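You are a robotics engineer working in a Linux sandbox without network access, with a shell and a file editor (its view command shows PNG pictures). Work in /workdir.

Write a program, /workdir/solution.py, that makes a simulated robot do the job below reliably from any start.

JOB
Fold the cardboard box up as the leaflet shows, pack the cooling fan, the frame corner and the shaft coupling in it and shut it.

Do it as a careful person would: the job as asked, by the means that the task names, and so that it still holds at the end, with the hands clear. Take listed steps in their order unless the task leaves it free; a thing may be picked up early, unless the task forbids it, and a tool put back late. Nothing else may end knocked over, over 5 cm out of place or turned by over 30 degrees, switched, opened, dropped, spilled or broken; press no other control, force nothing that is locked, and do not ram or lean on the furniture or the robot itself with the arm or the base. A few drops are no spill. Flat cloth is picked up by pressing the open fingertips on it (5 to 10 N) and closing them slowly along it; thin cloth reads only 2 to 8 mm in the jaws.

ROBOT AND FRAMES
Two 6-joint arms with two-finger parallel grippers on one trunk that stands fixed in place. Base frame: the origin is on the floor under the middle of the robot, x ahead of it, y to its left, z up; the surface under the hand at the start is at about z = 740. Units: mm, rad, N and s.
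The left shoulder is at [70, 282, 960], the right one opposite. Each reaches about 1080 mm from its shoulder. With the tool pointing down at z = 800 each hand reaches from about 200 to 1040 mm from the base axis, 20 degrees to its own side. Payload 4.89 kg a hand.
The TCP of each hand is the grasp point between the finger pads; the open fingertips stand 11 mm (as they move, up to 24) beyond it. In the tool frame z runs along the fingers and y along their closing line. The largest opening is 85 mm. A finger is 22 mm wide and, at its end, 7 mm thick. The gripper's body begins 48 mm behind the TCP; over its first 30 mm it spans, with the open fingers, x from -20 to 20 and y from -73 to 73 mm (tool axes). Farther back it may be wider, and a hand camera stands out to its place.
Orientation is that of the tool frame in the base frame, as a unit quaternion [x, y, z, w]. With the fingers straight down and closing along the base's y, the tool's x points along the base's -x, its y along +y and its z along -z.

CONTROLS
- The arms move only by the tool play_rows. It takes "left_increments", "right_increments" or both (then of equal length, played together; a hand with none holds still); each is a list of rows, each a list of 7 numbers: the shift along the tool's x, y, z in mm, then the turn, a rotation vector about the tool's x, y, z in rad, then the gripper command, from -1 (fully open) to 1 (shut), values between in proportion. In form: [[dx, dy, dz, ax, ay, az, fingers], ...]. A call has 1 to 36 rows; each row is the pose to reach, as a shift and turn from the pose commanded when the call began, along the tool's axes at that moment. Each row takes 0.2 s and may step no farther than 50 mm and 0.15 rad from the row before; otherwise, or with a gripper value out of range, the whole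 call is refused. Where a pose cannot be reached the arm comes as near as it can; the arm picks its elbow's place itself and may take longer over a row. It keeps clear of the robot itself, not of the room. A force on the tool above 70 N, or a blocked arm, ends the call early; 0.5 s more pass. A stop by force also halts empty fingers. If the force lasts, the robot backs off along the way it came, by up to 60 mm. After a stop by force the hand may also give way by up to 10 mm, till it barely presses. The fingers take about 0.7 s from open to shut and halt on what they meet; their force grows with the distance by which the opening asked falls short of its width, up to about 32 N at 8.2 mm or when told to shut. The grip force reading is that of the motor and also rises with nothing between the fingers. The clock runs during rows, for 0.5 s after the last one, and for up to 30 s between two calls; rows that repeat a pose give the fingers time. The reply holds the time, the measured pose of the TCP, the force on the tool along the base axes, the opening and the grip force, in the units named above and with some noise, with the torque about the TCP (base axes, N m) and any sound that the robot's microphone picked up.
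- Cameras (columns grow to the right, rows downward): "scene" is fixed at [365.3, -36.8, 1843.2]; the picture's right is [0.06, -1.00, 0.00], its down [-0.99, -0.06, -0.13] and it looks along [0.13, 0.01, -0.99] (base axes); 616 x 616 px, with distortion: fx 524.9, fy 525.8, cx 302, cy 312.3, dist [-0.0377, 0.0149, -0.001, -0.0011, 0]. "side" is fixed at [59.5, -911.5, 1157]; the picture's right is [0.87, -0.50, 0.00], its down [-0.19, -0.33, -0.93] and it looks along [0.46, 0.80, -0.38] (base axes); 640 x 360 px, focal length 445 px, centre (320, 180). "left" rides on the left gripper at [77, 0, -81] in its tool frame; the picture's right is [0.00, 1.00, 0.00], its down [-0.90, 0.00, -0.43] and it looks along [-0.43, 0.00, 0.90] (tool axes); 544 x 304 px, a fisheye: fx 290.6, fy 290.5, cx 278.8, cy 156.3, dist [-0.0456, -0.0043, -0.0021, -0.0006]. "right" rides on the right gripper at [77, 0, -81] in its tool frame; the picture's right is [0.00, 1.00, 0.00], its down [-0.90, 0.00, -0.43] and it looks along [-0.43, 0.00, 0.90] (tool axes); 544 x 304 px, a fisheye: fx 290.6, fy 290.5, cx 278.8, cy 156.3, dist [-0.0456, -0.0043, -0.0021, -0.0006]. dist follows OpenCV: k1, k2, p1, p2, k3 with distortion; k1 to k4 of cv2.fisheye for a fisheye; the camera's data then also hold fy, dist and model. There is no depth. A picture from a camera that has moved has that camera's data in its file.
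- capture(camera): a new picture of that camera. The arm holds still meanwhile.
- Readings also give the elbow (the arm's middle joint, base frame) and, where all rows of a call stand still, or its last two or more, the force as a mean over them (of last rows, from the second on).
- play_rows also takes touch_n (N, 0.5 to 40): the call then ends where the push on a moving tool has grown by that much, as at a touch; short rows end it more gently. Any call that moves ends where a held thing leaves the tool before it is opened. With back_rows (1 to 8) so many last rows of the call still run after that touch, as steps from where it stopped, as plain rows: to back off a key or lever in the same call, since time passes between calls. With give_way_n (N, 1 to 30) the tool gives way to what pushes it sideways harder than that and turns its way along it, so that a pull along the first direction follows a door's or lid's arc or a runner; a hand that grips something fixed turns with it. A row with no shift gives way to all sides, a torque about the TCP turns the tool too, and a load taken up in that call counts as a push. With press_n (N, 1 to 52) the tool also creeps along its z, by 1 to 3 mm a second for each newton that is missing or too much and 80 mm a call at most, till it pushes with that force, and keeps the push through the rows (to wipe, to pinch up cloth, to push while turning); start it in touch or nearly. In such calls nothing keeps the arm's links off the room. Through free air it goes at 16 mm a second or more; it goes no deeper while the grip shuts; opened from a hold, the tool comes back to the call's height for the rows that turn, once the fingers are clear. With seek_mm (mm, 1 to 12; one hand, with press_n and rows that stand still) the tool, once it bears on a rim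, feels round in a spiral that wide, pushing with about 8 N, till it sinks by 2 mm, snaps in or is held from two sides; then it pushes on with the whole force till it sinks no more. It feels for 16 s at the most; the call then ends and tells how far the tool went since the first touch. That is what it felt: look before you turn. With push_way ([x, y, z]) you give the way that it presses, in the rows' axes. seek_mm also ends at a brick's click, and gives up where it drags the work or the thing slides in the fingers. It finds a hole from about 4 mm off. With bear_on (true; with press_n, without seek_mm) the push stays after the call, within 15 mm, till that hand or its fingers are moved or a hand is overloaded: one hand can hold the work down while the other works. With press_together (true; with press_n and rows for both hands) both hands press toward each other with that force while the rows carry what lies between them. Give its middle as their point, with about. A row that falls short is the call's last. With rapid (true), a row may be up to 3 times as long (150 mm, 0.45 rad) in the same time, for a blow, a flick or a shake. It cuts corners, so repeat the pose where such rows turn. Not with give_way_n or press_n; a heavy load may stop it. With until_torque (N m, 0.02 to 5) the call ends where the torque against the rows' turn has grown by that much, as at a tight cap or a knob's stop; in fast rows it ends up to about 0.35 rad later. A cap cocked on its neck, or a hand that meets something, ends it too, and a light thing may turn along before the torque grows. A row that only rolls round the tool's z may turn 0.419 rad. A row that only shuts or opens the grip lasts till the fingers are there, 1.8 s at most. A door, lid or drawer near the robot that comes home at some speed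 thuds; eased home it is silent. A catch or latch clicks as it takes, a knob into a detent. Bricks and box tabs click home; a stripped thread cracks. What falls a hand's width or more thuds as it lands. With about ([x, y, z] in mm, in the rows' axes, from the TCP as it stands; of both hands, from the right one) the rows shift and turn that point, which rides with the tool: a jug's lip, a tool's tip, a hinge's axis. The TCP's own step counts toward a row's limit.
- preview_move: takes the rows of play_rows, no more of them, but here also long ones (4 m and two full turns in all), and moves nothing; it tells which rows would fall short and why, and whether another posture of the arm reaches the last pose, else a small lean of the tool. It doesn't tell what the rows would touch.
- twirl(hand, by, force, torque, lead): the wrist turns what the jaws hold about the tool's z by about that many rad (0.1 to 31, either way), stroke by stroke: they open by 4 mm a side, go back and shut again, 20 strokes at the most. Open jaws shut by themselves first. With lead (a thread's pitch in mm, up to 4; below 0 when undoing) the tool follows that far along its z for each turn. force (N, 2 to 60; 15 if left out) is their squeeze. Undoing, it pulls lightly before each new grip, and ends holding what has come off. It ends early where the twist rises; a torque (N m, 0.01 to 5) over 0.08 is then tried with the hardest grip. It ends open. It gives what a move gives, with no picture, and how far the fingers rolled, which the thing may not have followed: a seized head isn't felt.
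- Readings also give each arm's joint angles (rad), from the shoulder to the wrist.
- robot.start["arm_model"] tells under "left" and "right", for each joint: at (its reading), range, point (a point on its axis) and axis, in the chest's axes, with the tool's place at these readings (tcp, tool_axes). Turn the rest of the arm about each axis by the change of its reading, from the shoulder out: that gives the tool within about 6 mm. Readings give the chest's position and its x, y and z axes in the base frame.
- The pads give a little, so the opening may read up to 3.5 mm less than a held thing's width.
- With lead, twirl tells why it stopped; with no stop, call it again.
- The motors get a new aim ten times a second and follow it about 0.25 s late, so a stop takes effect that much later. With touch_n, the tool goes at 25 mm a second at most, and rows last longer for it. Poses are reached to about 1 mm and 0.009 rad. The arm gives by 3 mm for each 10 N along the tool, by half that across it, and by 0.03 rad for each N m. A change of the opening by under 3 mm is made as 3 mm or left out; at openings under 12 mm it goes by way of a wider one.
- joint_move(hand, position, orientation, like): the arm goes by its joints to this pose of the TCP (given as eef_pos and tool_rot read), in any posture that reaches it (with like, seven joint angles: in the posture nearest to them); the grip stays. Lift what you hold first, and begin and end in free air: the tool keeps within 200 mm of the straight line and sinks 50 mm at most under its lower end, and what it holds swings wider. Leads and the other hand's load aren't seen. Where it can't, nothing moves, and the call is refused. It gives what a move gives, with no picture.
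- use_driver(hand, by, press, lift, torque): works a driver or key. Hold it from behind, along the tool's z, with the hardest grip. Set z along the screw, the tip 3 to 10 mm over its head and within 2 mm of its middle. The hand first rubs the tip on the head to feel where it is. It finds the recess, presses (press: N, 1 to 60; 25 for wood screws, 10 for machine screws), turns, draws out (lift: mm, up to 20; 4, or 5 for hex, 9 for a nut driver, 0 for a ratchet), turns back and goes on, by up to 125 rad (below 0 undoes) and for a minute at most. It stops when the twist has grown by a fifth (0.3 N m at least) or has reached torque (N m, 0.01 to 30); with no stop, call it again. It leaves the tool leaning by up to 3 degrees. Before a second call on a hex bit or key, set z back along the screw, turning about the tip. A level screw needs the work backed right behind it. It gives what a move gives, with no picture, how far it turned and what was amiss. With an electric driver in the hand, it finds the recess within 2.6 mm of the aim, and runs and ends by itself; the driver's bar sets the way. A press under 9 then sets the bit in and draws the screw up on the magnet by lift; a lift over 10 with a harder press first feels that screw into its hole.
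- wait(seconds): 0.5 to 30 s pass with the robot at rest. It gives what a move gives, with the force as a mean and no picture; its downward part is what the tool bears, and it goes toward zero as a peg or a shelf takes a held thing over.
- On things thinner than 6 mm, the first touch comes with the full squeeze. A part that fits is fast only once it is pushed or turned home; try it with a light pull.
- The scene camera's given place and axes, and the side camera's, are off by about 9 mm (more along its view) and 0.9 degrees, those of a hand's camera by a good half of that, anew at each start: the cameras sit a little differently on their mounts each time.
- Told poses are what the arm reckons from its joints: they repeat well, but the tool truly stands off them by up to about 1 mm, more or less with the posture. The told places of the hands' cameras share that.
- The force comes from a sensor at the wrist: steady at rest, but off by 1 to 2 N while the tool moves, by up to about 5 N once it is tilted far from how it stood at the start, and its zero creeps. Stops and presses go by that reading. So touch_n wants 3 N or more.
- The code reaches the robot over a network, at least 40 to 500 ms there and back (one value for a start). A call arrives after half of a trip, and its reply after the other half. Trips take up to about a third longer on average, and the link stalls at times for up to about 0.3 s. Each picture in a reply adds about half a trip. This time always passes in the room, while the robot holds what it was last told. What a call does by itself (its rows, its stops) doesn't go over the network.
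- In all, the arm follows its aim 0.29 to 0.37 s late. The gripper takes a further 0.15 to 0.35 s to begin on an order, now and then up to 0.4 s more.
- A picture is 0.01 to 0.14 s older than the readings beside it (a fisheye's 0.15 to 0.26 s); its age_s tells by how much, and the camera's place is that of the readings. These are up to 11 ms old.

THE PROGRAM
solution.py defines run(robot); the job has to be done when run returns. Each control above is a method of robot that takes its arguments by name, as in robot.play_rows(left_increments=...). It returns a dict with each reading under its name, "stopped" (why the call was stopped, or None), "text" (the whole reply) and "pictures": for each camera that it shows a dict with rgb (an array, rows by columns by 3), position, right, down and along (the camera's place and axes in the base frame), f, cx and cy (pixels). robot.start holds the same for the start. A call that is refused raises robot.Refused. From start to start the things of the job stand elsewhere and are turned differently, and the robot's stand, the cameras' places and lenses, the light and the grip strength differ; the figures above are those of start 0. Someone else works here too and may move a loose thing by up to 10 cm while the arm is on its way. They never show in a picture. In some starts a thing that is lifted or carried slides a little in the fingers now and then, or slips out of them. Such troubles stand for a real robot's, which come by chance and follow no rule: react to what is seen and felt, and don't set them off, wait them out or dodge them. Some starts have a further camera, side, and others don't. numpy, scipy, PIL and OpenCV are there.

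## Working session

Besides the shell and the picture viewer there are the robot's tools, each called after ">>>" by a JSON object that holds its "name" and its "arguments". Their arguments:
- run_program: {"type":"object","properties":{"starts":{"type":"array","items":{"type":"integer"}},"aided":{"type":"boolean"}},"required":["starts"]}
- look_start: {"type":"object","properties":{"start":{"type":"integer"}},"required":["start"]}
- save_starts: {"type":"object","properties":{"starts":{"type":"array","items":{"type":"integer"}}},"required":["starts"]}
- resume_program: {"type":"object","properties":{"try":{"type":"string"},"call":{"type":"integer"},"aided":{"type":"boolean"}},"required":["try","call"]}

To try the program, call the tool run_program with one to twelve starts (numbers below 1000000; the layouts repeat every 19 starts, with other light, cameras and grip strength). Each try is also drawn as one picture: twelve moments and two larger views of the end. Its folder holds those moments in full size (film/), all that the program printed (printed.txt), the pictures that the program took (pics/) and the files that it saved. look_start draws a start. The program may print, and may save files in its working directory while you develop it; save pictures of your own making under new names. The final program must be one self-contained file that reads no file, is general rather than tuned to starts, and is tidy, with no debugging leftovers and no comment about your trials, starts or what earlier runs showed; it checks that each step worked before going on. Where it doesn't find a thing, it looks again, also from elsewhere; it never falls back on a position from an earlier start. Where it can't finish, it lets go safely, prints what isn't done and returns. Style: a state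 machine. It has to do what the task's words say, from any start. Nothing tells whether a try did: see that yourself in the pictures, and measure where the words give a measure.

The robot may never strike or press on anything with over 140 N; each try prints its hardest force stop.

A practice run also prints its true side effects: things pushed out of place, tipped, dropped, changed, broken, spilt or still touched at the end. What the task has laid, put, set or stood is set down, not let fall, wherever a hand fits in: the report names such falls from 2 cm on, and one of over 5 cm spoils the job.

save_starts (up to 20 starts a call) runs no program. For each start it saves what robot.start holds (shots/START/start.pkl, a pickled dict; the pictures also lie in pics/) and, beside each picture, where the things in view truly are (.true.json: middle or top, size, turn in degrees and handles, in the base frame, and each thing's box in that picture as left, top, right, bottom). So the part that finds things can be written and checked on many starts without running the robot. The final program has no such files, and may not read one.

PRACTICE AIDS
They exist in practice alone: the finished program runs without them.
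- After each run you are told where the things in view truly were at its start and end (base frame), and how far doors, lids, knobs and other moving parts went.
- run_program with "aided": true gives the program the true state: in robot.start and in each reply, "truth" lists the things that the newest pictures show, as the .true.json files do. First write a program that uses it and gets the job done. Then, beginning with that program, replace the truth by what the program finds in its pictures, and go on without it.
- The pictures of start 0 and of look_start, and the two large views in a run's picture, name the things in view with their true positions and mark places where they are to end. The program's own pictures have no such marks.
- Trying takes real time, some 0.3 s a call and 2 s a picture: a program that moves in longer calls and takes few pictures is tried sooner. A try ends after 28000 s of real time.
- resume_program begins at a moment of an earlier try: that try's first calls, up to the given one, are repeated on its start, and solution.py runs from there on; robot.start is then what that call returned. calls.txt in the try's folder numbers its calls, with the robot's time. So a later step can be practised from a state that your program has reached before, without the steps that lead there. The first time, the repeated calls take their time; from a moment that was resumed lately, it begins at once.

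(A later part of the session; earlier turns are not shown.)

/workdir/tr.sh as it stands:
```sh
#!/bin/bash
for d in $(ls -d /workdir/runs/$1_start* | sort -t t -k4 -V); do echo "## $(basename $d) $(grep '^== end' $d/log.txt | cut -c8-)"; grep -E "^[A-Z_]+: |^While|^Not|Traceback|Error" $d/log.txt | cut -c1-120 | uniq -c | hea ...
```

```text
truly, parts that move: cardboard box back wall turns from 90 (shut) to 0 (open) degrees: -0 at the start, -0.1 to 90.4 on the way, 87.7 at the end; cardboard box left side turns from 90 (shut) to 0 (open) degrees: 0 at the start, 0 to 152.7 on the way, 89.9 at the end; cardboard box left back ear turns from 90 (shut) to 0 (open) degrees: 0 at the start, -57.6 to 157 on the way, 89.5 at the end; cardboard box front wall turns from 90 (shut) to 0 (open) degrees: -0 at the start, -0 to 90.5 on the way, 89.5 at the end; cardboard box right side turns from 90 (shut) to 0 (open) degrees: 0 at the start, 0 to 150 on the way, 89.5 at the end; cardboard box right back ear turns from 90 (shut) to 0 (open) degrees: 0 at the start, -49.6 to 156.4 on the way, 89.5 at the end; cardboard box wall top turns from 90 (shut) to 0 (open) degrees: -0 at the start, -0 to 98.1 on the way, 87.4 at the end; cardboard box left front ear turns from 90 (shut) to 0 (open) degrees: -0 at the start, -57.6 to 157.2 on the way, 89.6 at the end

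start 113: the program ran to its end; ended at 797 s after 320 calls; force stops 0; side effects: none; picture: runs/059_start113/film.png
truly, at the start (base frame, mm): cardboard box middle [412.0, -149.0, 741.0], turned -172.0 degrees; cooling fan middle [339.0, 156.0, 758.0], turned 108.0 degrees; cardboard box inside top [412.0, -151.0, 743.0], turned -172.0 degrees; frame corner middle [422.0, 173.0, 762.0], turned 94.0 degrees; shaft coupling middle [505.0, 190.0, 763.0], turned 102.0 degrees; cardboard box leaflet middle [682.0, -201.0, 873.0], turned -89.0 degrees; cardboard box left side middle [535.0, -132.0, 741.0], turned to 0.0 degrees (shut 90.0, open 0.0); cardboard box left back ear middle [549.0, -238.0, 741.0], turned to 0.0 degrees (shut 90.0, open 0.0); cardboard box left front ear middle [520.0, -25.0, 741.0], turned to -0.0 degrees (shut 90.0, open 0.0); cardboard box back wall middle [427.0, -257.0, 741.0], turned to -0.0 degrees (shut 90.0, open 0.0); cardboard box front wall middle [397.0, -41.0, 741.0], turned to -0.0 degrees (shut 90.0, open 0.0); cardboard box left lid wing middle [553.0, -348.0, 741.0], turned to 0.0 degrees (shut 90.0, open 0.0); cardboard box wall top middle [392.0, -10.0, 741.0], turned to -0.0 degrees (shut 90.0, open 0.0); spares board middle [422.0, 173.0, 744.0], turned 102.0 degrees; cardboard box lid middle [441.0, -360.0, 741.0], turned to 0.0 degrees (shut 90.0, open 0.0); cardboard box inner wall middle [388.0, 20.0, 741.0], turned to -0.0 degrees (shut 90.0, open 0.0)
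truly, at the end (base frame, mm): cardboard box middle [430.0, -274.0, 741.0], turned 180.0 degrees; cooling fan middle [481.0, -278.0, 753.0], turned 90.0 degrees; cardboard box inside top [430.0, -276.0, 743.0], turned 180.0 degrees; frame corner middle [431.0, -260.0, 757.0], turned 89.0 degrees; shaft coupling middle [379.0, -280.0, 758.0], turned 101.0 degrees; cardboard box wall top middle [430.0, -195.0, 797.0], turned to 88.8 degrees (shut 90.0, open 0.0); cardboard box lid middle [430.0, -281.0, 798.0], turned to 91.2 degrees (shut 90.0, open 0.0); cardboard box lid flap middle [430.0, -204.0, 776.0], turned to 88.4 degrees (shut 90.0, open 0.0); cardboard box right front ear middle [363.0, -195.0, 769.0], turned to 89.6 degrees (shut 90.0, open 0.0); cardboard box inner wall middle [430.0, -199.0, 770.0], turned to 90.4 degrees (shut 90.0, open 0.0); cardboard box front wall middle [430.0, -192.0, 769.0], turned to 89.5 degrees (shut 90.0, open 0.0); cardboard box right lid wing middle [339.0, -277.0, 777.0], turned to 92.5 degrees (shut 90.0, open 0.0); cardboard box right side middle [333.0, -274.0, 769.0], turned to 89.5 degrees (shut 90.0, open 0.0); cardboard box left front ear middle [498.0, -196.0, 769.0], turned to 89.6 degrees (shut 90.0, open 0.0); cardboard box left lid wing middle [521.0, -278.0, 777.0], turned to 93.0 degrees (shut 90.0, open 0.0); cardboard box left side middle [527.0, -274.0, 769.0], turned to 89.8 degrees (shut 90.0, open 0.0)
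truly, parts that move: cardboard box left side turns from 90 (shut) to 0 (open) degrees: 0 at the start, 0 to 153.2 on the way, 89.8 at the end; cardboard box left back ear turns from 90 (shut) to 0 (open) degrees: 0 at the start, -58.6 to 157.2 on the way, 89.5 at the end; cardboard box left front ear turns from 90 (shut) to 0 (open) degrees: -0 at the start, -58.6 to 157.6 on the way, 89.6 at the end; cardboard box back wall turns from 90 (shut) to 0 (open) degrees: -0 at the start, -0 to 90.5 on the way, 87.6 at the end; cardboard box front wall turns from 90 (shut) to 0 (open) degrees: -0 at the start, -0 to 90.4 on the way, 89.5 at the end; cardboard box left lid wing turns from 90 (shut) to 0 (open) degrees: 0 at the start, 0 to 93.8 on the way, 93 at the end; cardboard box wall top turns from 90 (shut) to 0 (open) degrees: -0 at the start, -0 to 98 on the way, 88.8 at the end; cardboard box lid turns from 90 (shut) to 0 (open) degrees: 0 at the start, -0.9 to 91.2 on the way, 91.2 at the end

start 114: the program ran to its end; ended at 742 s after 322 calls; force stops 0; side effects: none; picture: runs/059_start114/film.png
truly, at the start (base frame, mm): cardboard box middle [424.0, -193.0, 741.0], turned 179.0 degrees; cooling fan middle [617.0, 293.0, 758.0], turned -7.0 degrees; cardboard box inside top [424.0, -195.0, 743.0], turned 179.0 degrees; frame corner middle [598.0, 210.0, 762.0], turned -21.0 degrees; shaft coupling middle [578.0, 127.0, 763.0], turned -13.0 degrees; cardboard box leaflet middle [814.0, -259.0, 873.0], turned -94.0 degrees; spares board middle [598.0, 210.0, 744.0], turned -13.0 degrees; cardboard box left back ear middle [546.0, -302.0, 741.0], turned to 0.0 degrees (shut 90.0, open 0.0); cardboard box left side middle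 [548.0, -195.0, 741.0], turned to 0.0 degrees (shut 90.0, open 0.0); cardboard box left lid wing middle [534.0, -411.0, 741.0], turned to 0.0 degrees (shut 90.0, open 0.0); cardboard box left front ear middle [549.0, -87.0, 741.0], turned to -0.0 degrees (shut 90.0, open 0.0); cardboard box inner wall middle [426.0, -23.0, 741.0], turned to -0.0 degrees (shut 90.0, open 0.0); cardboard box back wall middle [422.0, -302.0, 741.0], turned to -0.0 degrees (shut 90.0, open 0.0); cardboard box wall top middle [426.0, -53.0, 741.0], turned to -0.0 degrees (shut 90.0, open 0.0); cardboard box lid middle [421.0, -406.0, 741.0], turned to 0.0 degrees (shut 90.0, open 0.0); cardboard box front wall middle [425.0, -84.0, 741.0], turned to -0.0 degrees (shut 90.0, open 0.0)
truly, at the end (base frame, mm): cardboard box middle [550.0, -62.0, 741.0], turned 178.0 degrees; cooling fan middle [603.0, -68.0, 753.0], turned -93.0 degrees; cardboard box inside top [550.0, -64.0, 743.0], turned 178.0 degrees; frame corner middle [549.0, -48.0, 757.0], turned 178.0 degrees; shaft coupling middle [497.0, -64.0, 758.0], turned -15.0 degrees; cardboard box wall top middle [552.0, 16.0, 797.0], turned to 87.5 degrees (shut 90.0, open 0.0); cardboard box lid middle [550.0, -70.0, 797.0], turned to 92.2 degrees (shut 90.0, open 0.0); cardboard box lid flap middle [552.0, 8.0, 774.0], turned to 87.6 degrees (shut 90.0, open 0.0); cardboard box right front ear middle [485.0, 18.0, 769.0], turned to 89.6 degrees (shut 90.0, open 0.0); cardboard box inner wall middle [552.0, 12.0, 770.0], turned to 91.7 degrees (shut 90.0, open 0.0); cardboard box front wall middle [552.0, 19.0, 769.0], turned to 89.5 degrees (shut 90.0, open 0.0); cardboard box right lid wing middle [459.0, -63.0, 775.0], turned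 to 92.5 degrees (shut 90.0, open 0.0); cardboard box right side middle [453.0, -59.0, 769.0], turned to 89.4 degrees (shut 90.0, open 0.0); cardboard box left front ear middle [619.0, 14.0, 769.0], turned to 89.6 degrees (shut 90.0, open 0.0); cardboard box left lid wing middle [641.0, -69.0, 775.0], turned to 92.9 degrees (shut 90.0, open 0.0); cardboard box left side middle [646.0, -65.0, 769.0], turned to 89.7 degrees (shut 90.0, open 0.0)
truly, parts that move: cardboard box left back ear turns from 90 (shut) to 0 (open) degrees: 0 at the start, -57.9 to 157.7 on the way, 89.5 at the end; cardboard box left side turns from 90 (shut) to 0 (open) degrees: 0 at the start, 0 to 152.9 on the way, 89.7 at the end; cardboard box left lid wing turns from 90 (shut) to 0 (open) degrees: 0 at the start, 0 to 93.9 on the way, 92.9 at the end; cardboard box left front ear turns from 90 (shut) to 0 (open) degrees: -0 at the start, -57.9 to 156.6 on the way, 89.6 at the end; cardboard box inner wall turns from 90 (shut) to 0 (open) degrees: -0 at the start, -0 to 109.1 on the way, 91.7 at the end; cardboard box back wall turns from 90 (shut) to 0 (open) degrees: -0 at the start, -0 to 90.4 on the way, 87.7 at the end; cardboard box wall top turns from 90 (shut) to 0 (open) degrees: -0 at the start, -0 to 98.2 on the way, 87.5 at the end; cardboard box lid turns from 90 (shut) to 0 (open) degrees: 0 at the start, -1.1 to 92.2 on the way, 92.2 at the end

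start 115: the program ran to its end; ended at 756 s after 296 calls; force stops 0; side effects: none; picture: runs/059_start115/film.png
truly, at the start (base frame, mm): cardboard box middle [445.0, -116.0, 741.0], turned -160.0 degrees; cooling fan middle [613.0, 142.0, 758.0], turned -131.0 degrees; cardboard box inside top [446.0, -117.0, 743.0], turned -160.0 degrees; frame corner middle [554.0, 204.0, 762.0], turned -145.0 degrees; shaft coupling middle [496.0, 266.0, 763.0], turned -137.0 degrees; cardboard box back wall middle [483.0, -218.0, 741.0], turned to -0.0 degrees (shut 90.0, open 0.0); cardboard box left back ear middle [599.0, -174.0, 741.0], turned to 0.0 degrees (shut 90.0, open 0.0); cardboard box lid middle [518.0, -316.0, 741.0], turned to 0.0 degrees (shut 90.0, open 0.0); cardboard box left lid wing middle [626.0, -280.0, 741.0], turned to 0.0 degrees (shut 90.0, open 0.0); cardboard box left side middle [562.0, -73.0, 741.0], turned to 0.0 degrees (shut 90.0, open 0.0); spares board middle [554.0, 204.0, 744.0], turned -137.0 degrees; cardboard box right back ear middle [366.0, -259.0, 741.0], turned to 0.0 degrees (shut 90.0, open 0.0); cardboard box right lid wing middle [413.0, -358.0, 741.0], turned to 0.0 degrees (shut 90.0, open 0.0); cardboard box leaflet middle [807.0, -177.0, 873.0], turned -74.0 degrees; cardboard box right side middle [329.0, -158.0, 741.0], turned to 0.0 degrees (shut 90.0, open 0.0); cardboard box lid flap middle [552.0, -409.0, 741.0], turned to 0.0 degrees (shut 90.0, open 0.0)
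truly, at the end (base frame, mm): cardboard box middle [541.0, -123.0, 782.0], turned -170.0 degrees; cooling fan middle [613.0, 142.0, 758.0], turned -131.0 degrees; cardboard box inside top [542.0, -126.0, 782.0], turned -170.0 degrees; frame corner middle [554.0, 204.0, 762.0], turned -145.0 degrees; shaft coupling middle [496.0, 266.0, 763.0], turned -137.0 degrees; cardboard box wall top middle [534.0, -83.0, 869.0], turned to 87.4 degrees (shut 90.0, open 0.0); cardboard box front wall middle [531.0, -67.0, 847.0], turned to 89.5 degrees (shut 90.0, open 0.0); cardboard box right front ear middle [465.0, -82.0, 845.0], turned to 89.6 degrees (shut 90.0, open 0.0); cardboard box inner wall middle [532.0, -73.0, 844.0], turned to 91.8 degrees (shut 90.0, open 0.0); cardboard box left front ear middle [598.0, -58.0, 845.0], turned to 89.6 degrees (shut 90.0, open 0.0); cardboard box right side middle [448.0, -154.0, 806.0], turned to 89.2 degrees (shut 90.0, open 0.0); cardboard box lid flap middle [592.0, -412.0, 760.0], turned to 53.4 degrees (shut 90.0, open 0.0); cardboard box left side middle [639.0, -120.0, 806.0], turned to 89.5 degrees (shut 90.0, open 0.0); cardboard box lid middle [577.0, -323.0, 742.0], turned to -0.3 degrees (shut 90.0, open 0.0); cardboard box right lid wing middle [466.0, -346.0, 742.0], turned to 0.5 degrees (shut 90.0, open 0.0); cardboard box left lid wing middle [666.0, -310.0, 763.0], turned to 93.6 degrees (shut 90.0, open 0.0)
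truly, parts that move: cardboard box back wall turns from 90 (shut) to 0 (open) degrees: -0 at the start, -0.2 to 83.1 on the way, 29.9 at the end; cardboard box left back ear turns from 90 (shut) to 0 (open) degrees: 0 at the start, -57 to 156.1 on the way, 84.4 at the end; cardboard box lid turns from 90 (shut) to 0 (open) degrees: 0 at the start, -1.3 to 0.2 on the way, -0.3 at the end; cardboard box left lid wing turns from 90 (shut) to 0 (open) degrees: 0 at the start, 0 to 93.8 on the way, 93.6 at the end; cardboard box left side turns from 90 (shut) to 0 (open) degrees: 0 at the start, 0 to 152.6 on the way, 89.5 at the end; cardboard box right back ear turns from 90 (shut) to 0 (open) degrees: 0 at the start, -52.7 to 156.2 on the way, 84 at the end; cardboard box right lid wing turns from 90 (shut) to 0 (open) degrees: 0 at the start, 0 to 0.5 on the way, 0.5 at the end; cardboard box right side turns from 90 (shut) to 0 (open) degrees: 0 at the start, 0 to 150.9 on the way, 89.2 at the end

start 116: the program ran to its end; ended at 667 s after 294 calls; force stops 0; side effects: none; picture: runs/059_start116/film.png
truly, at the start (base frame, mm): cardboard box middle [429.0, -149.0, 741.0], turned -154.0 degrees; cooling fan middle [625.0, 177.0, 758.0], turned -108.0 degrees; cardboard box inside top [430.0, -151.0, 743.0], turned -154.0 degrees; frame corner middle [547.0, 212.0, 762.0], turned -122.0 degrees; shaft coupling middle [470.0, 247.0, 763.0], turned -114.0 degrees; spares board middle [547.0, 212.0, 744.0], turned -114.0 degrees; cardboard box left lid wing middle [627.0, -293.0, 741.0], turned to 0.0 degrees (shut 90.0, open 0.0); cardboard box left back ear middle [588.0, -190.0, 741.0], turned to 0.0 degrees (shut 90.0, open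 0.0); cardboard box lid middle [524.0, -340.0, 741.0], turned to 0.0 degrees (shut 90.0, open 0.0); cardboard box back wall middle [478.0, -247.0, 741.0], turned to -0.0 degrees (shut 90.0, open 0.0); cardboard box lid flap middle [568.0, -429.0, 741.0], turned to 0.0 degrees (shut 90.0, open 0.0); cardboard box left side middle [540.0, -94.0, 741.0], turned to 0.0 degrees (shut 90.0, open 0.0); cardboard box right lid wing middle [424.0, -394.0, 741.0], turned to 0.0 degrees (shut 90.0, open 0.0); cardboard box leaflet middle [846.0, -54.0, 873.0], turned -102.0 degrees; cardboard box right back ear middle [366.0, -301.0, 741.0], turned to 0.0 degrees (shut 90.0, open 0.0); cardboard box right side middle [318.0, -205.0, 741.0], turned to 0.0 degrees (shut 90.0, open 0.0)
truly, at the end (base frame, mm): cardboard box middle [575.0, -188.0, 741.0], turned -179.0 degrees; cooling fan middle [626.0, -189.0, 753.0], turned -88.0 degrees; cardboard box inside top [575.0, -189.0, 743.0], turned -179.0 degrees; frame corner middle [574.0, -209.0, 757.0], turned -89.0 degrees; shaft coupling middle [525.0, -191.0, 758.0], turned -113.0 degrees; cardboard box wall top middle [574.0, -109.0, 797.0], turned to 88.7 degrees (shut 90.0, open 0.0); cardboard box lid middle [575.0, -195.0, 797.0], turned to 91.7 degrees (shut 90.0, open 0.0); cardboard box lid flap middle [574.0, -118.0, 775.0], turned to 88.0 degrees (shut 90.0, open 0.0); cardboard box right front ear middle [506.0, -111.0, 769.0], turned to 89.6 degrees (shut 90.0, open 0.0); cardboard box inner wall middle [574.0, -113.0, 770.0], turned to 90.5 degrees (shut 90.0, open 0.0); cardboard box front wall middle [573.0, -106.0, 769.0], turned to 89.5 degrees (shut 90.0, open 0.0); cardboard box right lid wing middle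 [484.0, -193.0, 776.0], turned to 92.7 degrees (shut 90.0, open 0.0); cardboard box left front ear middle [641.0, -108.0, 769.0], turned to 89.6 degrees (shut 90.0, open 0.0); cardboard box right side middle [478.0, -190.0, 769.0], turned to 89.3 degrees (shut 90.0, open 0.0); cardboard box left lid wing middle [666.0, -189.0, 776.0], turned to 93.1 degrees (shut 90.0, open 0.0); cardboard box left side middle [672.0, -186.0, 769.0], turned to 89.7 degrees (shut 90.0, open 0.0)
truly, parts that move: cardboard box left lid wing turns from 90 (shut) to 0 (open) degrees: 0 at the start, 0 to 94 on the way, 93.1 at the end; cardboard box left back ear turns from 90 (shut) to 0 (open) degrees: 0 at the start, -59.5 to 156.7 on the way, 89.5 at the end; cardboard box lid turns from 90 (shut) to 0 (open) degrees: 0 at the start, -1.3 to 91.7 on the way, 91.7 at the end; cardboard box back wall turns from 90 (shut) to 0 (open) degrees: -0 at the start, -0 to 90.5 on the way, 87.7 at the end; cardboard box lid flap turns from 90 (shut) to 0 (open) degrees: 0 at the start, 0 to 104.2 on the way, 88 at the end; cardboard box left side turns from 90 (shut) to 0 (open) degrees: 0 at the start, 0 to 153.5 on the way, 89.7 at the end; cardboard box right lid wing turns from 90 (shut) to 0 (open) degrees: 0 at the start, 0 to 93.7 on the way, 92.7 at the end; cardboard box right back ear turns from 90 (shut) to 0 (open) degrees: 0 at the start, -50.4 to 156.7 on the way, 89.5 at the end

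start 117: the program ran to its end; ended at 708 s after 308 calls; force stops 0; side effects: none; picture: runs/059_start117/film.png
truly, at the start (base frame, mm): cardboard box middle [506.0, -252.0, 741.0], turned -158.0 degrees; cooling fan middle [594.0, 83.0, 758.0], turned -142.0 degrees; cardboard box inside top [507.0, -254.0, 743.0], turned -158.0 degrees; frame corner middle [549.0, 155.0, 762.0], turned -156.0 degrees; shaft coupling middle [504.0, 228.0, 763.0], turned -148.0 degrees; spares board middle [549.0, 155.0, 744.0], turned -148.0 degrees; cardboard box left side middle [621.0, -206.0, 741.0], turned to 0.0 degrees (shut 90.0, open 0.0); cardboard box leaflet middle [810.0, -258.0, 873.0], turned -84.0 degrees; cardboard box left back ear middle [661.0, -306.0, 741.0], turned to 0.0 degrees (shut 90.0, open 0.0); cardboard box back wall middle [547.0, -354.0, 741.0], turned to -0.0 degrees (shut 90.0, open 0.0); cardboard box left front ear middle [581.0, -106.0, 741.0], turned to -0.0 degrees (shut 90.0, open 0.0); cardboard box left lid wing middle [692.0, -412.0, 741.0], turned to 0.0 degrees (shut 90.0, open 0.0); cardboard box front wall middle [466.0, -151.0, 741.0], turned to -0.0 degrees (shut 90.0, open 0.0); cardboard box lid middle [585.0, -450.0, 741.0], turned to 0.0 degrees (shut 90.0, open 0.0); cardboard box wall top middle [454.0, -122.0, 741.0], turned to -0.0 degrees (shut 90.0, open 0.0); cardboard box right side middle [391.0, -298.0, 741.0], turned to 0.0 degrees (shut 90.0, open 0.0)
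truly, at the end (base frame, mm): cardboard box middle [570.0, -232.0, 741.0], turned 180.0 degrees; cooling fan middle [621.0, -235.0, 753.0], turned -92.0 degrees; cardboard box inside top [569.0, -233.0, 743.0], turned 180.0 degrees; frame corner middle [573.0, -252.0, 757.0], turned -92.0 degrees; shaft coupling middle [516.0, -234.0, 758.0], turned -150.0 degrees; cardboard box wall top middle [570.0, -153.0, 797.0], turned to 86.2 degrees (shut 90.0, open 0.0); cardboard box lid middle [569.0, -239.0, 799.0], turned to 90.7 degrees (shut 90.0, open 0.0); cardboard box lid flap middle [570.0, -162.0, 778.0], turned to 88.9 degrees (shut 90.0, open 0.0); cardboard box right front ear middle [502.0, -153.0, 769.0], turned to 89.6 degrees (shut 90.0, open 0.0); cardboard box inner wall middle [570.0, -157.0, 770.0], turned to 93.0 degrees (shut 90.0, open 0.0); cardboard box front wall middle [570.0, -150.0, 769.0], turned to 89.5 degrees (shut 90.0, open 0.0); cardboard box right lid wing middle [478.0, -234.0, 778.0], turned to 92.2 degrees (shut 90.0, open 0.0); cardboard box right side middle [473.0, -231.0, 769.0], turned to 89.1 degrees (shut 90.0, open 0.0); cardboard box left front ear middle [637.0, -154.0, 769.0], turned to 89.6 degrees (shut 90.0, open 0.0); cardboard box left lid wing middle [660.0, -236.0, 778.0], turned to 93.1 degrees (shut 90.0, open 0.0); cardboard box left side middle [666.0, -232.0, 769.0], turned to 89.6 degrees (shut 90.0, open 0.0)
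truly, parts that move: cardboard box left side turns from 90 (shut) to 0 (open) degrees: 0 at the start, 0 to 151.7 on the way, 89.6 at the end; cardboard box left back ear turns from 90 (shut) to 0 (open) degrees: 0 at the start, -54.6 to 156.3 on the way, 89.5 at the end; cardboard box back wall turns from 90 (shut) to 0 (open) degrees: -0 at the start, -0.1 to 90.5 on the way, 87.6 at the end; cardboard box left front ear turns from 90 (shut) to 0 (open) degrees: -0 at the start, -54.7 to 157.2 on the way, 89.6 at the end; cardboard box left lid wing turns from 90 (shut) to 0 (open) degrees: 0 at the start, 0 to 93.9 on the way, 93.1 at the end; cardboard box front wall turns from 90 (shut) to 0 (open) degrees: -0 at the start, -0 to 90.4 on the way, 89.5 at the end; cardboard box lid turns from 90 (shut) to 0 (open) degrees: 0 at the start, -1.3 to 90.7 on the way, 90.7 at the end; cardboard box wall top turns from 90 (shut) to 0 (open) degrees: -0 at the start, -0 to 97.1 on the way, 86.2 at the end

start 118: the program ran to its end; ended at 703 s after 282 calls; force stops 0; side effects: none; picture: runs/059_start118/film.png
truly, at the start (base frame, mm): cardboard box middle [482.0, -260.0, 741.0], turned 160.0 degrees; cooling fan middle [554.0, 134.0, 758.0], turned 171.0 degrees; cardboard box inside top [482.0, -261.0, 743.0], turned 160.0 degrees; frame corner middle [575.0, 216.0, 762.0], turned 157.0 degrees; shaft coupling middle [597.0, 299.0, 763.0], turned 165.0 degrees; spares board middle [575.0, 216.0, 744.0], turned 165.0 degrees; cardboard box left side middle [599.0, -303.0, 741.0], turned to -0.0 degrees (shut 90.0, open 0.0); cardboard box left front ear middle [636.0, -202.0, 741.0], turned to -0.0 degrees (shut 90.0, open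 0.0); cardboard box front wall middle [521.0, -157.0, 741.0], turned to -0.0 degrees (shut 90.0, open 0.0); cardboard box wall top middle [531.0, -128.0, 741.0], turned to -0.0 degrees (shut 90.0, open 0.0); cardboard box inner wall middle [542.0, -100.0, 741.0], turned to 0.0 degrees (shut 90.0, open 0.0); cardboard box left back ear middle [561.0, -404.0, 741.0], turned to 0.0 degrees (shut 90.0, open 0.0); cardboard box back wall middle [444.0, -362.0, 741.0], turned to -0.0 degrees (shut 90.0, open 0.0); cardboard box right side middle [366.0, -216.0, 741.0], turned to -0.0 degrees (shut 90.0, open 0.0); cardboard box right front ear middle [404.0, -116.0, 741.0], turned to -0.0 degrees (shut 90.0, open 0.0); cardboard box leaflet middle [891.0, -212.0, 873.0], turned -101.0 degrees
truly, at the end (base frame, mm): cardboard box middle [565.0, -250.0, 741.0], turned 179.0 degrees; cooling fan middle [616.0, -258.0, 753.0], turned 89.0 degrees; cardboard box inside top [565.0, -252.0, 743.0], turned 179.0 degrees; frame corner middle [569.0, -237.0, 757.0], turned 88.0 degrees; shaft coupling middle [514.0, -256.0, 758.0], turned 164.0 degrees; cardboard box wall top middle [567.0, -171.0, 796.0], turned to 91.0 degrees (shut 90.0, open 0.0); cardboard box lid middle [565.0, -257.0, 797.0], turned to 91.6 degrees (shut 90.0, open 0.0); cardboard box lid flap middle [567.0, -180.0, 775.0], turned to 88.1 degrees (shut 90.0, open 0.0); cardboard box right front ear middle [499.0, -170.0, 769.0], turned to 89.6 degrees (shut 90.0, open 0.0); cardboard box front wall middle [567.0, -168.0, 769.0], turned to 89.5 degrees (shut 90.0, open 0.0); cardboard box inner wall middle [567.0, -175.0, 769.0], turned to 88.3 degrees (shut 90.0, open 0.0); cardboard box right lid wing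 middle [474.0, -252.0, 776.0], turned to 92.5 degrees (shut 90.0, open 0.0); cardboard box right side middle [469.0, -248.0, 769.0], turned to 89.4 degrees (shut 90.0, open 0.0); cardboard box left front ear middle [634.0, -173.0, 769.0], turned to 89.6 degrees (shut 90.0, open 0.0); cardboard box left lid wing middle [656.0, -255.0, 776.0], turned to 92.9 degrees (shut 90.0, open 0.0); cardboard box left side middle [662.0, -252.0, 769.0], turned to 89.6 degrees (shut 90.0, open 0.0)
truly, parts that move: cardboard box left side turns from 90 (shut) to 0 (open) degrees: -0 at the start, -0 to 153 on the way, 89.6 at the end; cardboard box left front ear turns from 90 (shut) to 0 (open) degrees: -0 at the start, -58.2 to 156.5 on the way, 89.6 at the end; cardboard box front wall turns from 90 (shut) to 0 (open) degrees: -0 at the start, -0 to 90.5 on the way, 89.5 at the end; cardboard box wall top turns from 90 (shut) to 0 (open) degrees: -0 at the start, -0 to 98.2 on the way, 91 at the end; cardboard box inner wall turns from 90 (shut) to 0 (open) degrees: 0 at the start, 0 to 108.6 on the way, 88.3 at the end; cardboard box left back ear turns from 90 (shut) to 0 (open) degrees: 0 at the start, -58.1 to 157.1 on the way, 89.5 at the end; cardboard box back wall turns from 90 (shut) to 0 (open) degrees: -0 at the start, -0 to 90.5 on the way, 87.7 at the end; cardboard box right side turns from 90 (shut) to 0 (open) degrees: -0 at the start, -0 to 149.3 on the way, 89.4 at the end

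start 121: the program ran to its end; ended at 751 s after 292 calls; force stops 0; side effects: none; picture: runs/059_start121/film.png
truly, at the start (base frame, mm): cardboard box middle [423.0, -250.0, 741.0], turned 155.0 degrees; cooling fan middle [356.0, 70.0, 758.0], turned 140.0 degrees; cardboard box inside top [423.0, -251.0, 743.0], turned 155.0 degrees; frame corner middle [417.0, 128.0, 762.0], turned 126.0 degrees; shaft coupling middle [478.0, 187.0, 763.0], turned 134.0 degrees; cardboard box leaflet middle [743.0, -225.0, 873.0], turned -88.0 degrees; cardboard box left side middle [536.0, -302.0, 741.0], turned to 0.0 degrees (shut 90.0, open 0.0); cardboard box left front ear middle [581.0, -205.0, 741.0], turned to -0.0 degrees (shut 90.0, open 0.0); cardboard box left back ear middle [490.0, -400.0, 741.0], turned to 0.0 degrees (shut 90.0, open 0.0); cardboard box front wall middle [470.0, -151.0, 741.0], turned to -0.0 degrees (shut 90.0, open 0.0); cardboard box back wall middle [377.0, -349.0, 741.0], turned to -0.0 degrees (shut 90.0, open 0.0); cardboard box wall top middle [483.0, -123.0, 741.0], turned to -0.0 degrees (shut 90.0, open 0.0); cardboard box left lid wing middle [434.0, -494.0, 741.0], turned to 0.0 degrees (shut 90.0, open 0.0); spares board middle [417.0, 128.0, 744.0], turned 134.0 degrees; cardboard box inner wall middle [496.0, -95.0, 741.0], turned to -0.0 degrees (shut 90.0, open 0.0); cardboard box lid middle [333.0, -443.0, 741.0], turned to 0.0 degrees (shut 90.0, open 0.0)
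truly, at the end (base frame, mm): cardboard box middle [481.0, -294.0, 741.0], turned -171.0 degrees; cooling fan middle [534.0, -289.0, 753.0], turned 99.0 degrees; cardboard box inside top [482.0, -296.0, 743.0], turned -171.0 degrees; frame corner middle [480.0, -279.0, 757.0], turned 99.0 degrees; shaft coupling middle [428.0, -307.0, 758.0], turned 142.0 degrees; cardboard box wall top middle [468.0, -217.0, 796.0], turned to 93.7 degrees (shut 90.0, open 0.0); cardboard box lid middle [483.0, -301.0, 799.0], turned to 90.7 degrees (shut 90.0, open 0.0); cardboard box lid flap middle [470.0, -225.0, 778.0], turned to 88.8 degrees (shut 90.0, open 0.0); cardboard box right front ear middle [402.0, -228.0, 769.0], turned to 89.6 degrees (shut 90.0, open 0.0); cardboard box front wall middle [468.0, -213.0, 769.0], turned to 89.5 degrees (shut 90.0, open 0.0); cardboard box inner wall middle [469.0, -220.0, 769.0], turned to 85.6 degrees (shut 90.0, open 0.0); cardboard box right lid wing middle [392.0, -312.0, 778.0], turned to 92.5 degrees (shut 90.0, open 0.0); cardboard box right side middle [386.0, -310.0, 769.0], turned to 89.6 degrees (shut 90.0, open 0.0); cardboard box left front ear middle [535.0, -206.0, 769.0], turned to 89.6 degrees (shut 90.0, open 0.0); cardboard box left lid wing middle [572.0, -282.0, 778.0], turned to 93.0 degrees (shut 90.0, open 0.0); cardboard box left side middle [577.0, -278.0, 769.0], turned to 89.8 degrees (shut 90.0, open 0.0)
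truly, parts that move: cardboard box left side turns from 90 (shut) to 0 (open) degrees: 0 at the start, 0 to 152.3 on the way, 89.8 at the end; cardboard box left front ear turns from 90 (shut) to 0 (open) degrees: -0 at the start, -56.2 to 156.8 on the way, 89.6 at the end; cardboard box left back ear turns from 90 (shut) to 0 (open) degrees: 0 at the start, -56.2 to 157.8 on the way, 89.5 at the end; cardboard box front wall turns from 90 (shut) to 0 (open) degrees: -0 at the start, -0 to 90.5 on the way, 89.5 at the end; cardboard box back wall turns from 90 (shut) to 0 (open) degrees: -0 at the start, -0.4 to 90.4 on the way, 87.6 at the end; cardboard box wall top turns from 90 (shut) to 0 (open) degrees: -0 at the start, -0 to 98 on the way, 93.7 at the end; cardboard box left lid wing turns from 90 (shut) to 0 (open) degrees: 0 at the start, 0 to 93.9 on the way, 93 at the end; cardboard box inner wall turns from 90 (shut) to 0 (open) degrees: -0 at the start, -0 to 108.9 on the way, 85.6 at the end
```

```bash
cd /workdir; ./tr.sh 059 12; echo; sed -n '/^== NEAR_WING/,$p' runs/059_start115/log.txt | cut -c1-200 | head -70
```

```text
## 059_start110 #278 656s pics 52 {}
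## 059_start111 #302 678s pics 59 {}
## 059_start112 #291 695s pics 56 {}
## 059_start113 #320 796s pics 65 {}
## 059_start114 #322 742s pics 63 {'PACK1': 1}
      1 PACK: something is in the way of the frame corner
## 059_start115 #296 755s pics 58 {'NEAR_WING0': 5}
      1 NEAR_WING: the near wing panel stands at 13 degrees
      1 NEAR_WING: the near wing panel stands at 17 degrees
      2 NEAR_WING: the near wing panel stands at 13 degrees
      1 NEAR_WING: the near wing panel stands at 16 degrees
      1 Not done: NEAR_WING, STAND, PACK, SHUT
## 059_start116 #294 667s pics 57 {'PACK1': 1}
      1 PACK: the frame corner is not in the left hand
## 059_start117 #308 707s pics 61 {}
## 059_start118 #282 702s pics 54 {'SURVEY0': 1}
      1 SURVEY: no blank is seen lying with its front to the left
## 059_start121 #292 750s pics 56 {}

== NEAR_WING #178 462s pics 30 
    #179 466s L [ -0.8 -82.4  96. ] F[-0.1 -0.2 -0.4] w0    
    #180 469s L [-39.   89.9 235.6] F[ 0.2 -0.4  0.1] w85    
  #182 469s fit l+r q0.86 [83. 90.] [ 486.  -124.3    0.4] moved [-1.2  2.   0.1]  {'far wing': 91}  0.1s
  plan NEAR_WING from [ 486.  -124.3    0.4] margin [-56.4] to [540.  -54.3   0. ] work [19.6] body [23.5] 1 previews 0.4s
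    #184 473s L [451.3 345.4 236.6] F[-0.3 -0.6 -0.1] w85    
    #185 479s R [ 96.6  -4.7 116.9] F[ 0.2 -0.   0.5] w40    
    #186 481s R [96.  -4.7 84.2] F[-0.  -0.2  0.6] w40    
    #187 483s R [95.8 -4.8 83.1] F[ 0.1 -0.1  0.4] w3    
    #188 485s R [95.6 25.4 35.7] F[ 0.1 -1.1  2. ] w3    
    #189 489s R [150.5  94.4  35.4] F[-0.4 -0.7  1.5] w3    
    #190 492s R [ 95.5  25.6 110.4] F[ 0.  -1.   0.9] w35    
    #191 496s L [-41.2  90.3 236.3] F[0.6 0.1 0. ] w85 R [ -38.8 -254.6  236.4] F[ 0.8  0.4 -0.2] w85    
  #193 496s fit l+r q0.80 [86. 76.] [540.2 -53.6  -0.1] moved [ 0.2  0.7 -0.1]    0.2s
    #194 500s L [  -0.3 -133.6   72.1] F[0.2 0.7 0. ] w0    
    #195 504s L [   0.6 -168.7   16.5] F[ 0.2 -0.2  0.1] w0    
    #196 506s L [   0.6 -168.9    4.2] F[ 0.4 -0.7  1.8] w0 stopped in row 9 (left hand): touch   
    #197 508s L [   0.8 -169.1    2.3] F[-8.3 10.9 44.7] w0    
  #198 508s fit r q0.89 [89.] [540.7 -55.9  -0.1] moved [ 0.5 -2.3 -0. ]    0.1s
    #199 514s R [-130.  -233.    49.5] F[ 0.1 -0.3  0.8] w30    
    #200 516s R [-131.4 -232.    10.2] F[ 0.3 -0.3  1.2] w30    
    #201 518s R [-131.  -232.     2.7] F[0.2 1.2 2.8] w30 stopped in row 6 (right hand): touch   
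    #202 520s R [-117.3 -231.6    5.1] F[-3.4 -0.   8.8] w30    
    #203 521s R [-130.7 -232.3    5.3] F[0.9 0.2 1.2] w30    
    #204 523s R [-123.  -232.1    8. ] F[-6.7  1.1 11.8] w31    
    #205 531s R [ -91.9 -232.3   88. ] F[ 0.5  0.3 -0.5] w30    
    #206 535s R [ -39.5 -254.2  235.2] F[-0.1  0.1  0. ] w85    
  #207 535s fit r q0.89 [89.] [541.2 -56.3  -0.3] moved [ 0.5 -0.4 -0.2]    0.1s
NEAR_WING: the near wing panel stands at 13 degrees
    #208 538s R [ -39.3 -254.3  285.1] F[ 0.4 -0.1 -0.6] w85    
    #209 542s L [ -0.3 -80.3  96. ] F[ 0.2 -0.7 -0.6] w0    
    #210 546s L [-39.8  90.  234.7] F[ 0.2 -0.6 -0.4] w85 R [ -40.2 -255.   234.7] F[ 0.4 -0.2  0.4] w85    
  #212 546s fit l+r q0.79 [68. 91.] [539.9 -54.7   0. ] moved [-1.3  1.5  0.3]  {'near wing': 9}  0.2s
== NEAR_WING #212 546s pics 38 
    #214 550s L [  -1.  -132.6   72.1] F[ 0.4 -0.1  0. ] w0    
    #215 553s L [   0.2 -168.6   15.9] F[-0.1 -0.2  0.1] w0    
    #216 556s L [   0.6 -169.3    4.2] F[-0.  -0.4  1.5] w0 stopped in row 9 (left hand): touch   
    #217 558s L [   0.5 -169.1    2.6] F[-11.    9.9  44.8] w0    
  #218 558s fit r q0.88 [88.] [540.8 -55.4  -0.2] moved [ 1.  -0.7 -0.2]    0.1s
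    #219 563s R [-130.3 -232.4   49.8] F[0.3 0.2 1. ] w30    
    #220 566s R [-131.3 -232.1   10. ] F[ 0.4 -0.3  0.7] w30    
    #221 568s R [-131.2 -232.6    2.8] F[0.6 0.9 2.8] w30 stopped in row 6 (right hand): touch   
    #222 570s R [-122.7 -232.1    8.3] F[-3.3 -0.7  5.3] w30    
    #223 578s R [ -91.3 -231.8   89.6] F[ 0.3  0.2 -0.7] w30    
    #224 582s R [ -39.4 -254.5  234.8] F[ 0.2  0.1 -0.7] w85    
  #225 582s fit r q0.89 [89.] [541.1 -56.1  -0.3] moved [ 0.3 -0.6 -0.1]    0.1s
NEAR_WING: the near wing panel stands at 17 degrees
    #226 585s R [ -39.5 -253.8  285.1] F[ 0.2  0.3 -0.7] w85    
    #227 589s L [  0.3 -81.9  95.7] F[ 0.2 -0.6 -0.3] w0    
    #228 592s L [-40.7  90.  235.5] F[ 0.1 -0.9 -0.3] w85 R [ -40.1 -254.8  235.3] F[0.2 0.2 0.4] w85    
  #230 592s fit l+r q0.79 [67. 92.] [540.4 -54.3  -0.1] moved [-0.7  1.7  0.2]  {'near wing': 12}  0.2s
== NEAR_WING #230 592s pics 42 
    #232 596s L [  -1.3 -133.    71.1] F[ 0.3 -0.2  0.3] w0    
    #233 600s L [   1.  -168.5   16.8] F[0.4 0.3 0.3] w0    
    #234 602s L [   0.9 -168.8    4. ] F[ 0.2 -1.   2. ] w0 stopped in row 10 (left hand): touch   
    #235 604s L [   1.  -168.7    2.4] F[-12.4  11.8  45.5] w0    
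  #236 604s fit r q0.89 [89.] [541.2 -54.9  -0.3] moved [ 0.8 -0.5 -0.2]    0.1s
    #237 610s R [-130.2 -232.9   49.1] F[-0.1  0.1  1.1] w30    
    #238 612s R [-131.7 -231.7   10.2] F[0.4 0.1 1. ] w30    
    #239 614s R [-131.2 -231.4    2.7] F[0.5 0.8 2.9] w30 stopped in row 6 (right hand): touch   
    #240 617s R [-122.  -232.2    8.8] F[-1.8  0.2  3.4] w30    
    #241 624s R [ -92.6 -232.8   90.4] F[-0.   0.1 -1. ] w30    
    #242 629s R [ -39.6 -254.3  234.7] F[ 0.3  0.4 -0.2] w85    
  #243 629s fit r q0.88 [88.] [542.6 -55.8  -0.4] moved [ 1.4 -0.9 -0.1]    0.1s
NEAR_WING: the near wing panel stands at 13 degrees
    #244 632s R [ -40.4 -254.   285. ] F[ 0.1 -0.1 -0.3] w85    
    #245 635s L [ -0.3 -81.3  95.5] F[ 0.2 -0.5 -0.4] w0    
    #246 639s L [-39.3  90.6 235. ] F[ 0.5 -1.2 -0.2] w85 R [ -40.6 -254.9  235.1] F[0.5 0.3 0.5] w85    
  #248 639s fit l+r q0.77 [64. 90.] [541.9 -54.   -0.2] moved [-0.7  1.8  0.2]  {'near wing': 9}  0.2s
== NEAR_WING #248 639s pics 46 
```

```bash
cd /workdir; ls runs/059_start115/pics | grep png | sed -n 33,48p | tr '\n' ' '; cat tmp/m.py
```

```text
204_right.png 216_right.png 219_left.png 220_right.png 232_left.png 233_right.png 238_right.png 248_right.png 252_left.png 253_right.png 260_right.png 267_right.png 272_left.png 273_right.png 279_right.png 287_right.png import sys,cv2,numpy as np,glob
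run=sys.argv[1]; cols=int(sys.argv[2]); z=float(sys.argv[3])
ims=[]
for n in sys.argv[4:]:
    f=glob.glob(f'/workdir/runs/{run}*/pics/{n}_*.png')[0]
    im=cv2.resize(cv2.imread(f)[::-1,::-1],None,fx=z,fy=z,interpolation=cv2.INTER_CUBIC); cv2.putText(im,f.split('/')[-1],(5,18),0,.55,(0,255,255),1); ims.append(im)
while len(ims)%cols: ims.append(ims[0]*0)
cv2.imwrite('/workdir/tmp/a.png',np.vstack([np.hstack(ims[i:i+cols]) for i in range(0,len(ims),cols)]))
```

```bash
cd /workdir; python3 tmp/m.py 059_start115 2 1.4 204 216 220 219
```

```text
(no output)
```

View /workdir/tmp/a.png

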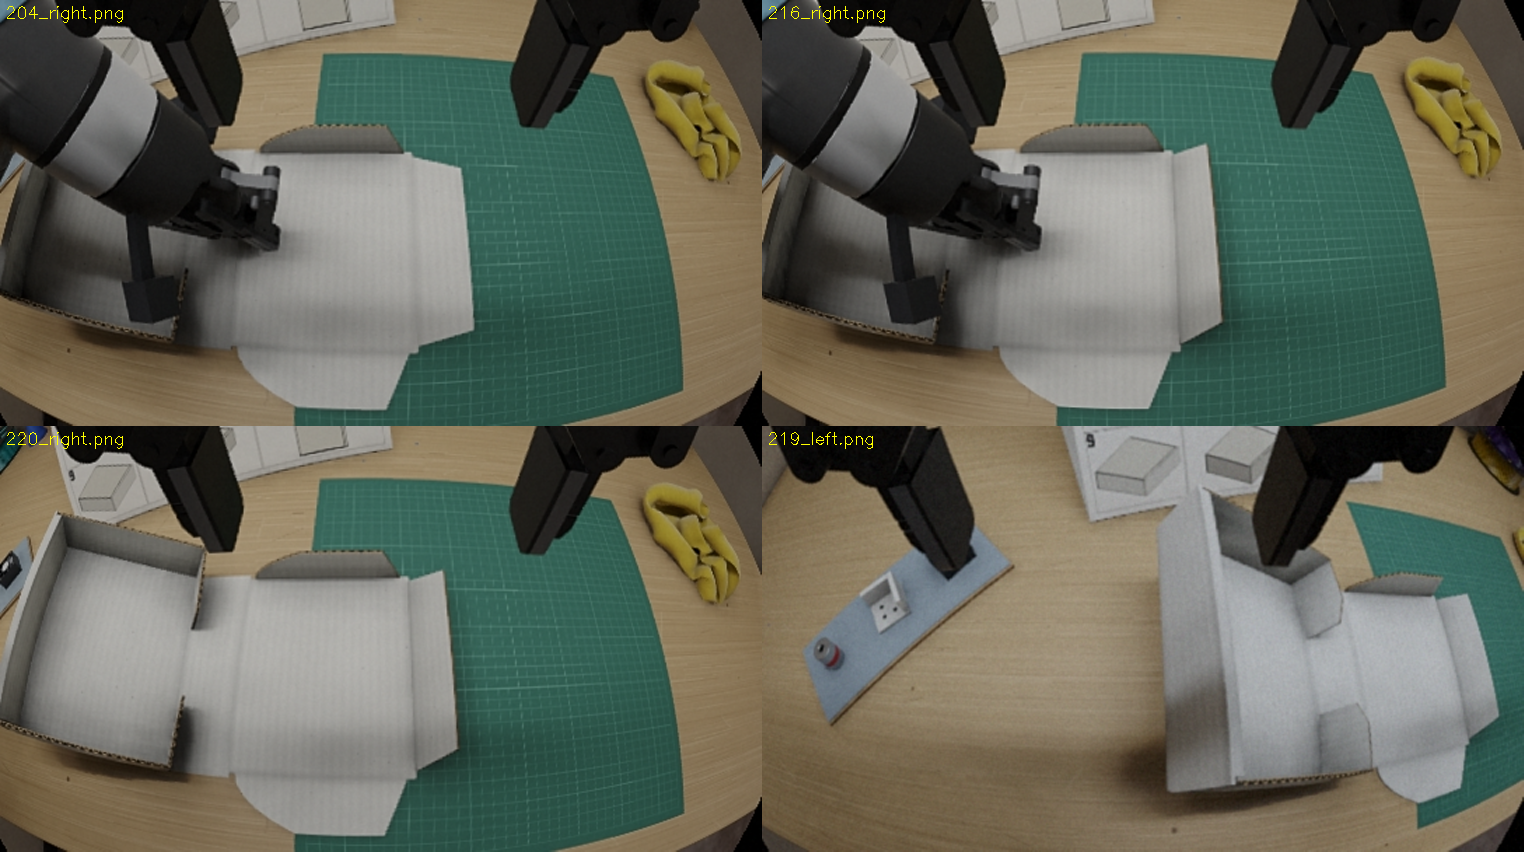

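```bash
cd /workdir; python3 tmp/m.py 059_start115 2 1.4 238 248 253 267; grep -c . runs/059_start115/calls.txt; sed -n '/^== SURVEY/,/^== FAR_SIDE/p' runs/059_start115/log.txt | cut -c1-200; for s in runs/059_start*; do echo "$(basename $s)"; sed -n '/^== NEAR_WING/,/^== STAND/p' $s/log.txt | grep -A3 "w30 stopped" | cut -c1-90 | head -4; done
```

```text
296
== SURVEY #0 0s pics 0 
    #1 2s L [603.7 340.8 309.7] F[0.  0.1 0.2] w85 R [ 520.9 -206.8  310. ] F[ 0.4  0.2 -0.6] w85    
    #3 6s L [-23.2  87.3 235.5] F[ 0.1 -0.   0.6] w85 R [ -23.3 -157.5  235.4] F[0.3 0.4 0.3] w85    
    #6 11s L [-23.5 152.3 234.6] F[-0.3 -0.3  0.3] w85 R [ -22.8 -222.9  234.7] F[0.2 0.2 0. ] w85    
    #9 14s L [-36.4 118.8 235.5] F[-0.1  0.6  0.3] w85 R [ -39.9 -190.   234.8] F[ 0.5 -0.7  0. ] w85    
  #11 14s fit l+r+l+r+l+r q1.00 [100. 100. 100. 100.  99. 100.] [ 445.5 -114.3   20. ] moved [ 1.5 -2.3 -1. ]    0.3s
== FAR_SIDE #11 14s pics 7 
059_start110
    #183 459s R [-130.  -232.     2.9] F[-0.   0.8  1. ] w30 stopped in row 6 (right hand)
    #184 461s R [-122.  -232.8    2.9] F[-12.7  -1.5   3.2] w33    
    #185 463s R [-114.2 -232.7   27.4] F[-14.   -1.6   3.7] w33    
    #186 465s R [-127.4 -231.4   20.9] F[1.6 1.3 0.1] w30    
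059_start111
    #202 487s R [-130.8 -232.8    2.6] F[-0.7 -0.5  1.8] w30 stopped in row 7 (right hand)
    #203 488s R [-121.8 -231.5    2.8] F[-12.6  -0.7   1.5] w31    
    #204 491s R [-114.  -232.1   26.5] F[-12.7  -1.6   1.5] w32    
    #205 492s R [-128.1 -231.7   20.1] F[-1.4 -0.3 -0.4] w30    
059_start112
    #196 486s R [-130.5 -231.6    2.8] F[0.5 0.  0.7] w30 stopped in row 6 (right hand): t
    #197 488s R [-122.9 -232.7    2.7] F[-14.3  -1.4   3.8] w32    
    #198 490s R [-114.9 -232.7   27.6] F[-13.1  -2.5   3.1] w32    
    #199 491s R [-127.8 -232.    20.5] F[0.3 0.4 0.1] w30    
059_start113
    #213 550s R [-130.6 -232.9    2.9] F[-0.5 -1.2  0.3] w30 stopped in row 6 (right hand)
    #214 552s R [-122.5 -231.7    2.6] F[-12.6  -0.5   1.5] w32    
    #215 554s R [-113.8 -232.2   28.6] F[-12.4  -0.7   3.9] w32    
    #216 556s R [-128.7 -232.5   21.5] F[-0.  -1.5 -0.1] w30    
059_start114
    #202 498s R [-130.6 -232.4    2.6] F[-0.6 -0.2  1.9] w30 stopped in row 6 (right hand)
    #203 499s R [-123.  -231.7    2.3] F[-11.4  -1.4   4. ] w32    
    #204 502s R [-114.9 -232.    26.9] F[-12.8  -1.    2.5] w32    
    #205 503s R [-127.3 -231.5   20.2] F[ 1.   0.2 -0.7] w30    
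059_start115
    #201 518s R [-131.  -232.     2.7] F[0.2 1.2 2.8] w30 stopped in row 6 (right hand): t
    #202 520s R [-117.3 -231.6    5.1] F[-3.4 -0.   8.8] w30    
    #203 521s R [-130.7 -232.3    5.3] F[0.9 0.2 1.2] w30    
    #204 523s R [-123.  -232.1    8. ] F[-6.7  1.1 11.8] w31    
059_start116
059_start117
    #212 508s R [-130.  -231.8    2.7] F[-0.3  0.3  0.9] w30 stopped in row 6 (right hand)
    #213 509s R [-121.7 -232.4    2.6] F[-12.3  -0.5   4.1] w32    
    #214 511s R [-114.  -232.5   27.1] F[-11.   -2.2   1.5] w32    
    #215 512s R [-128.8 -231.6   21. ] F[ 0.5  0.8 -0.4] w30    
059_start118
059_start121
    #197 528s R [-130.9 -232.1    3. ] F[-0.1 -1.2  2.2] w30 stopped in row 6 (right hand)
    #198 530s R [-122.9 -232.1    2.7] F[-14.4  -2.2   2. ] w32    
    #199 532s R [-114.5 -232.4   28.1] F[-11.9  -3.4   2.4] w32    
    #200 534s R [-128.4 -231.2   20.9] F[ 0.4 -1.   0.4] w30    
```

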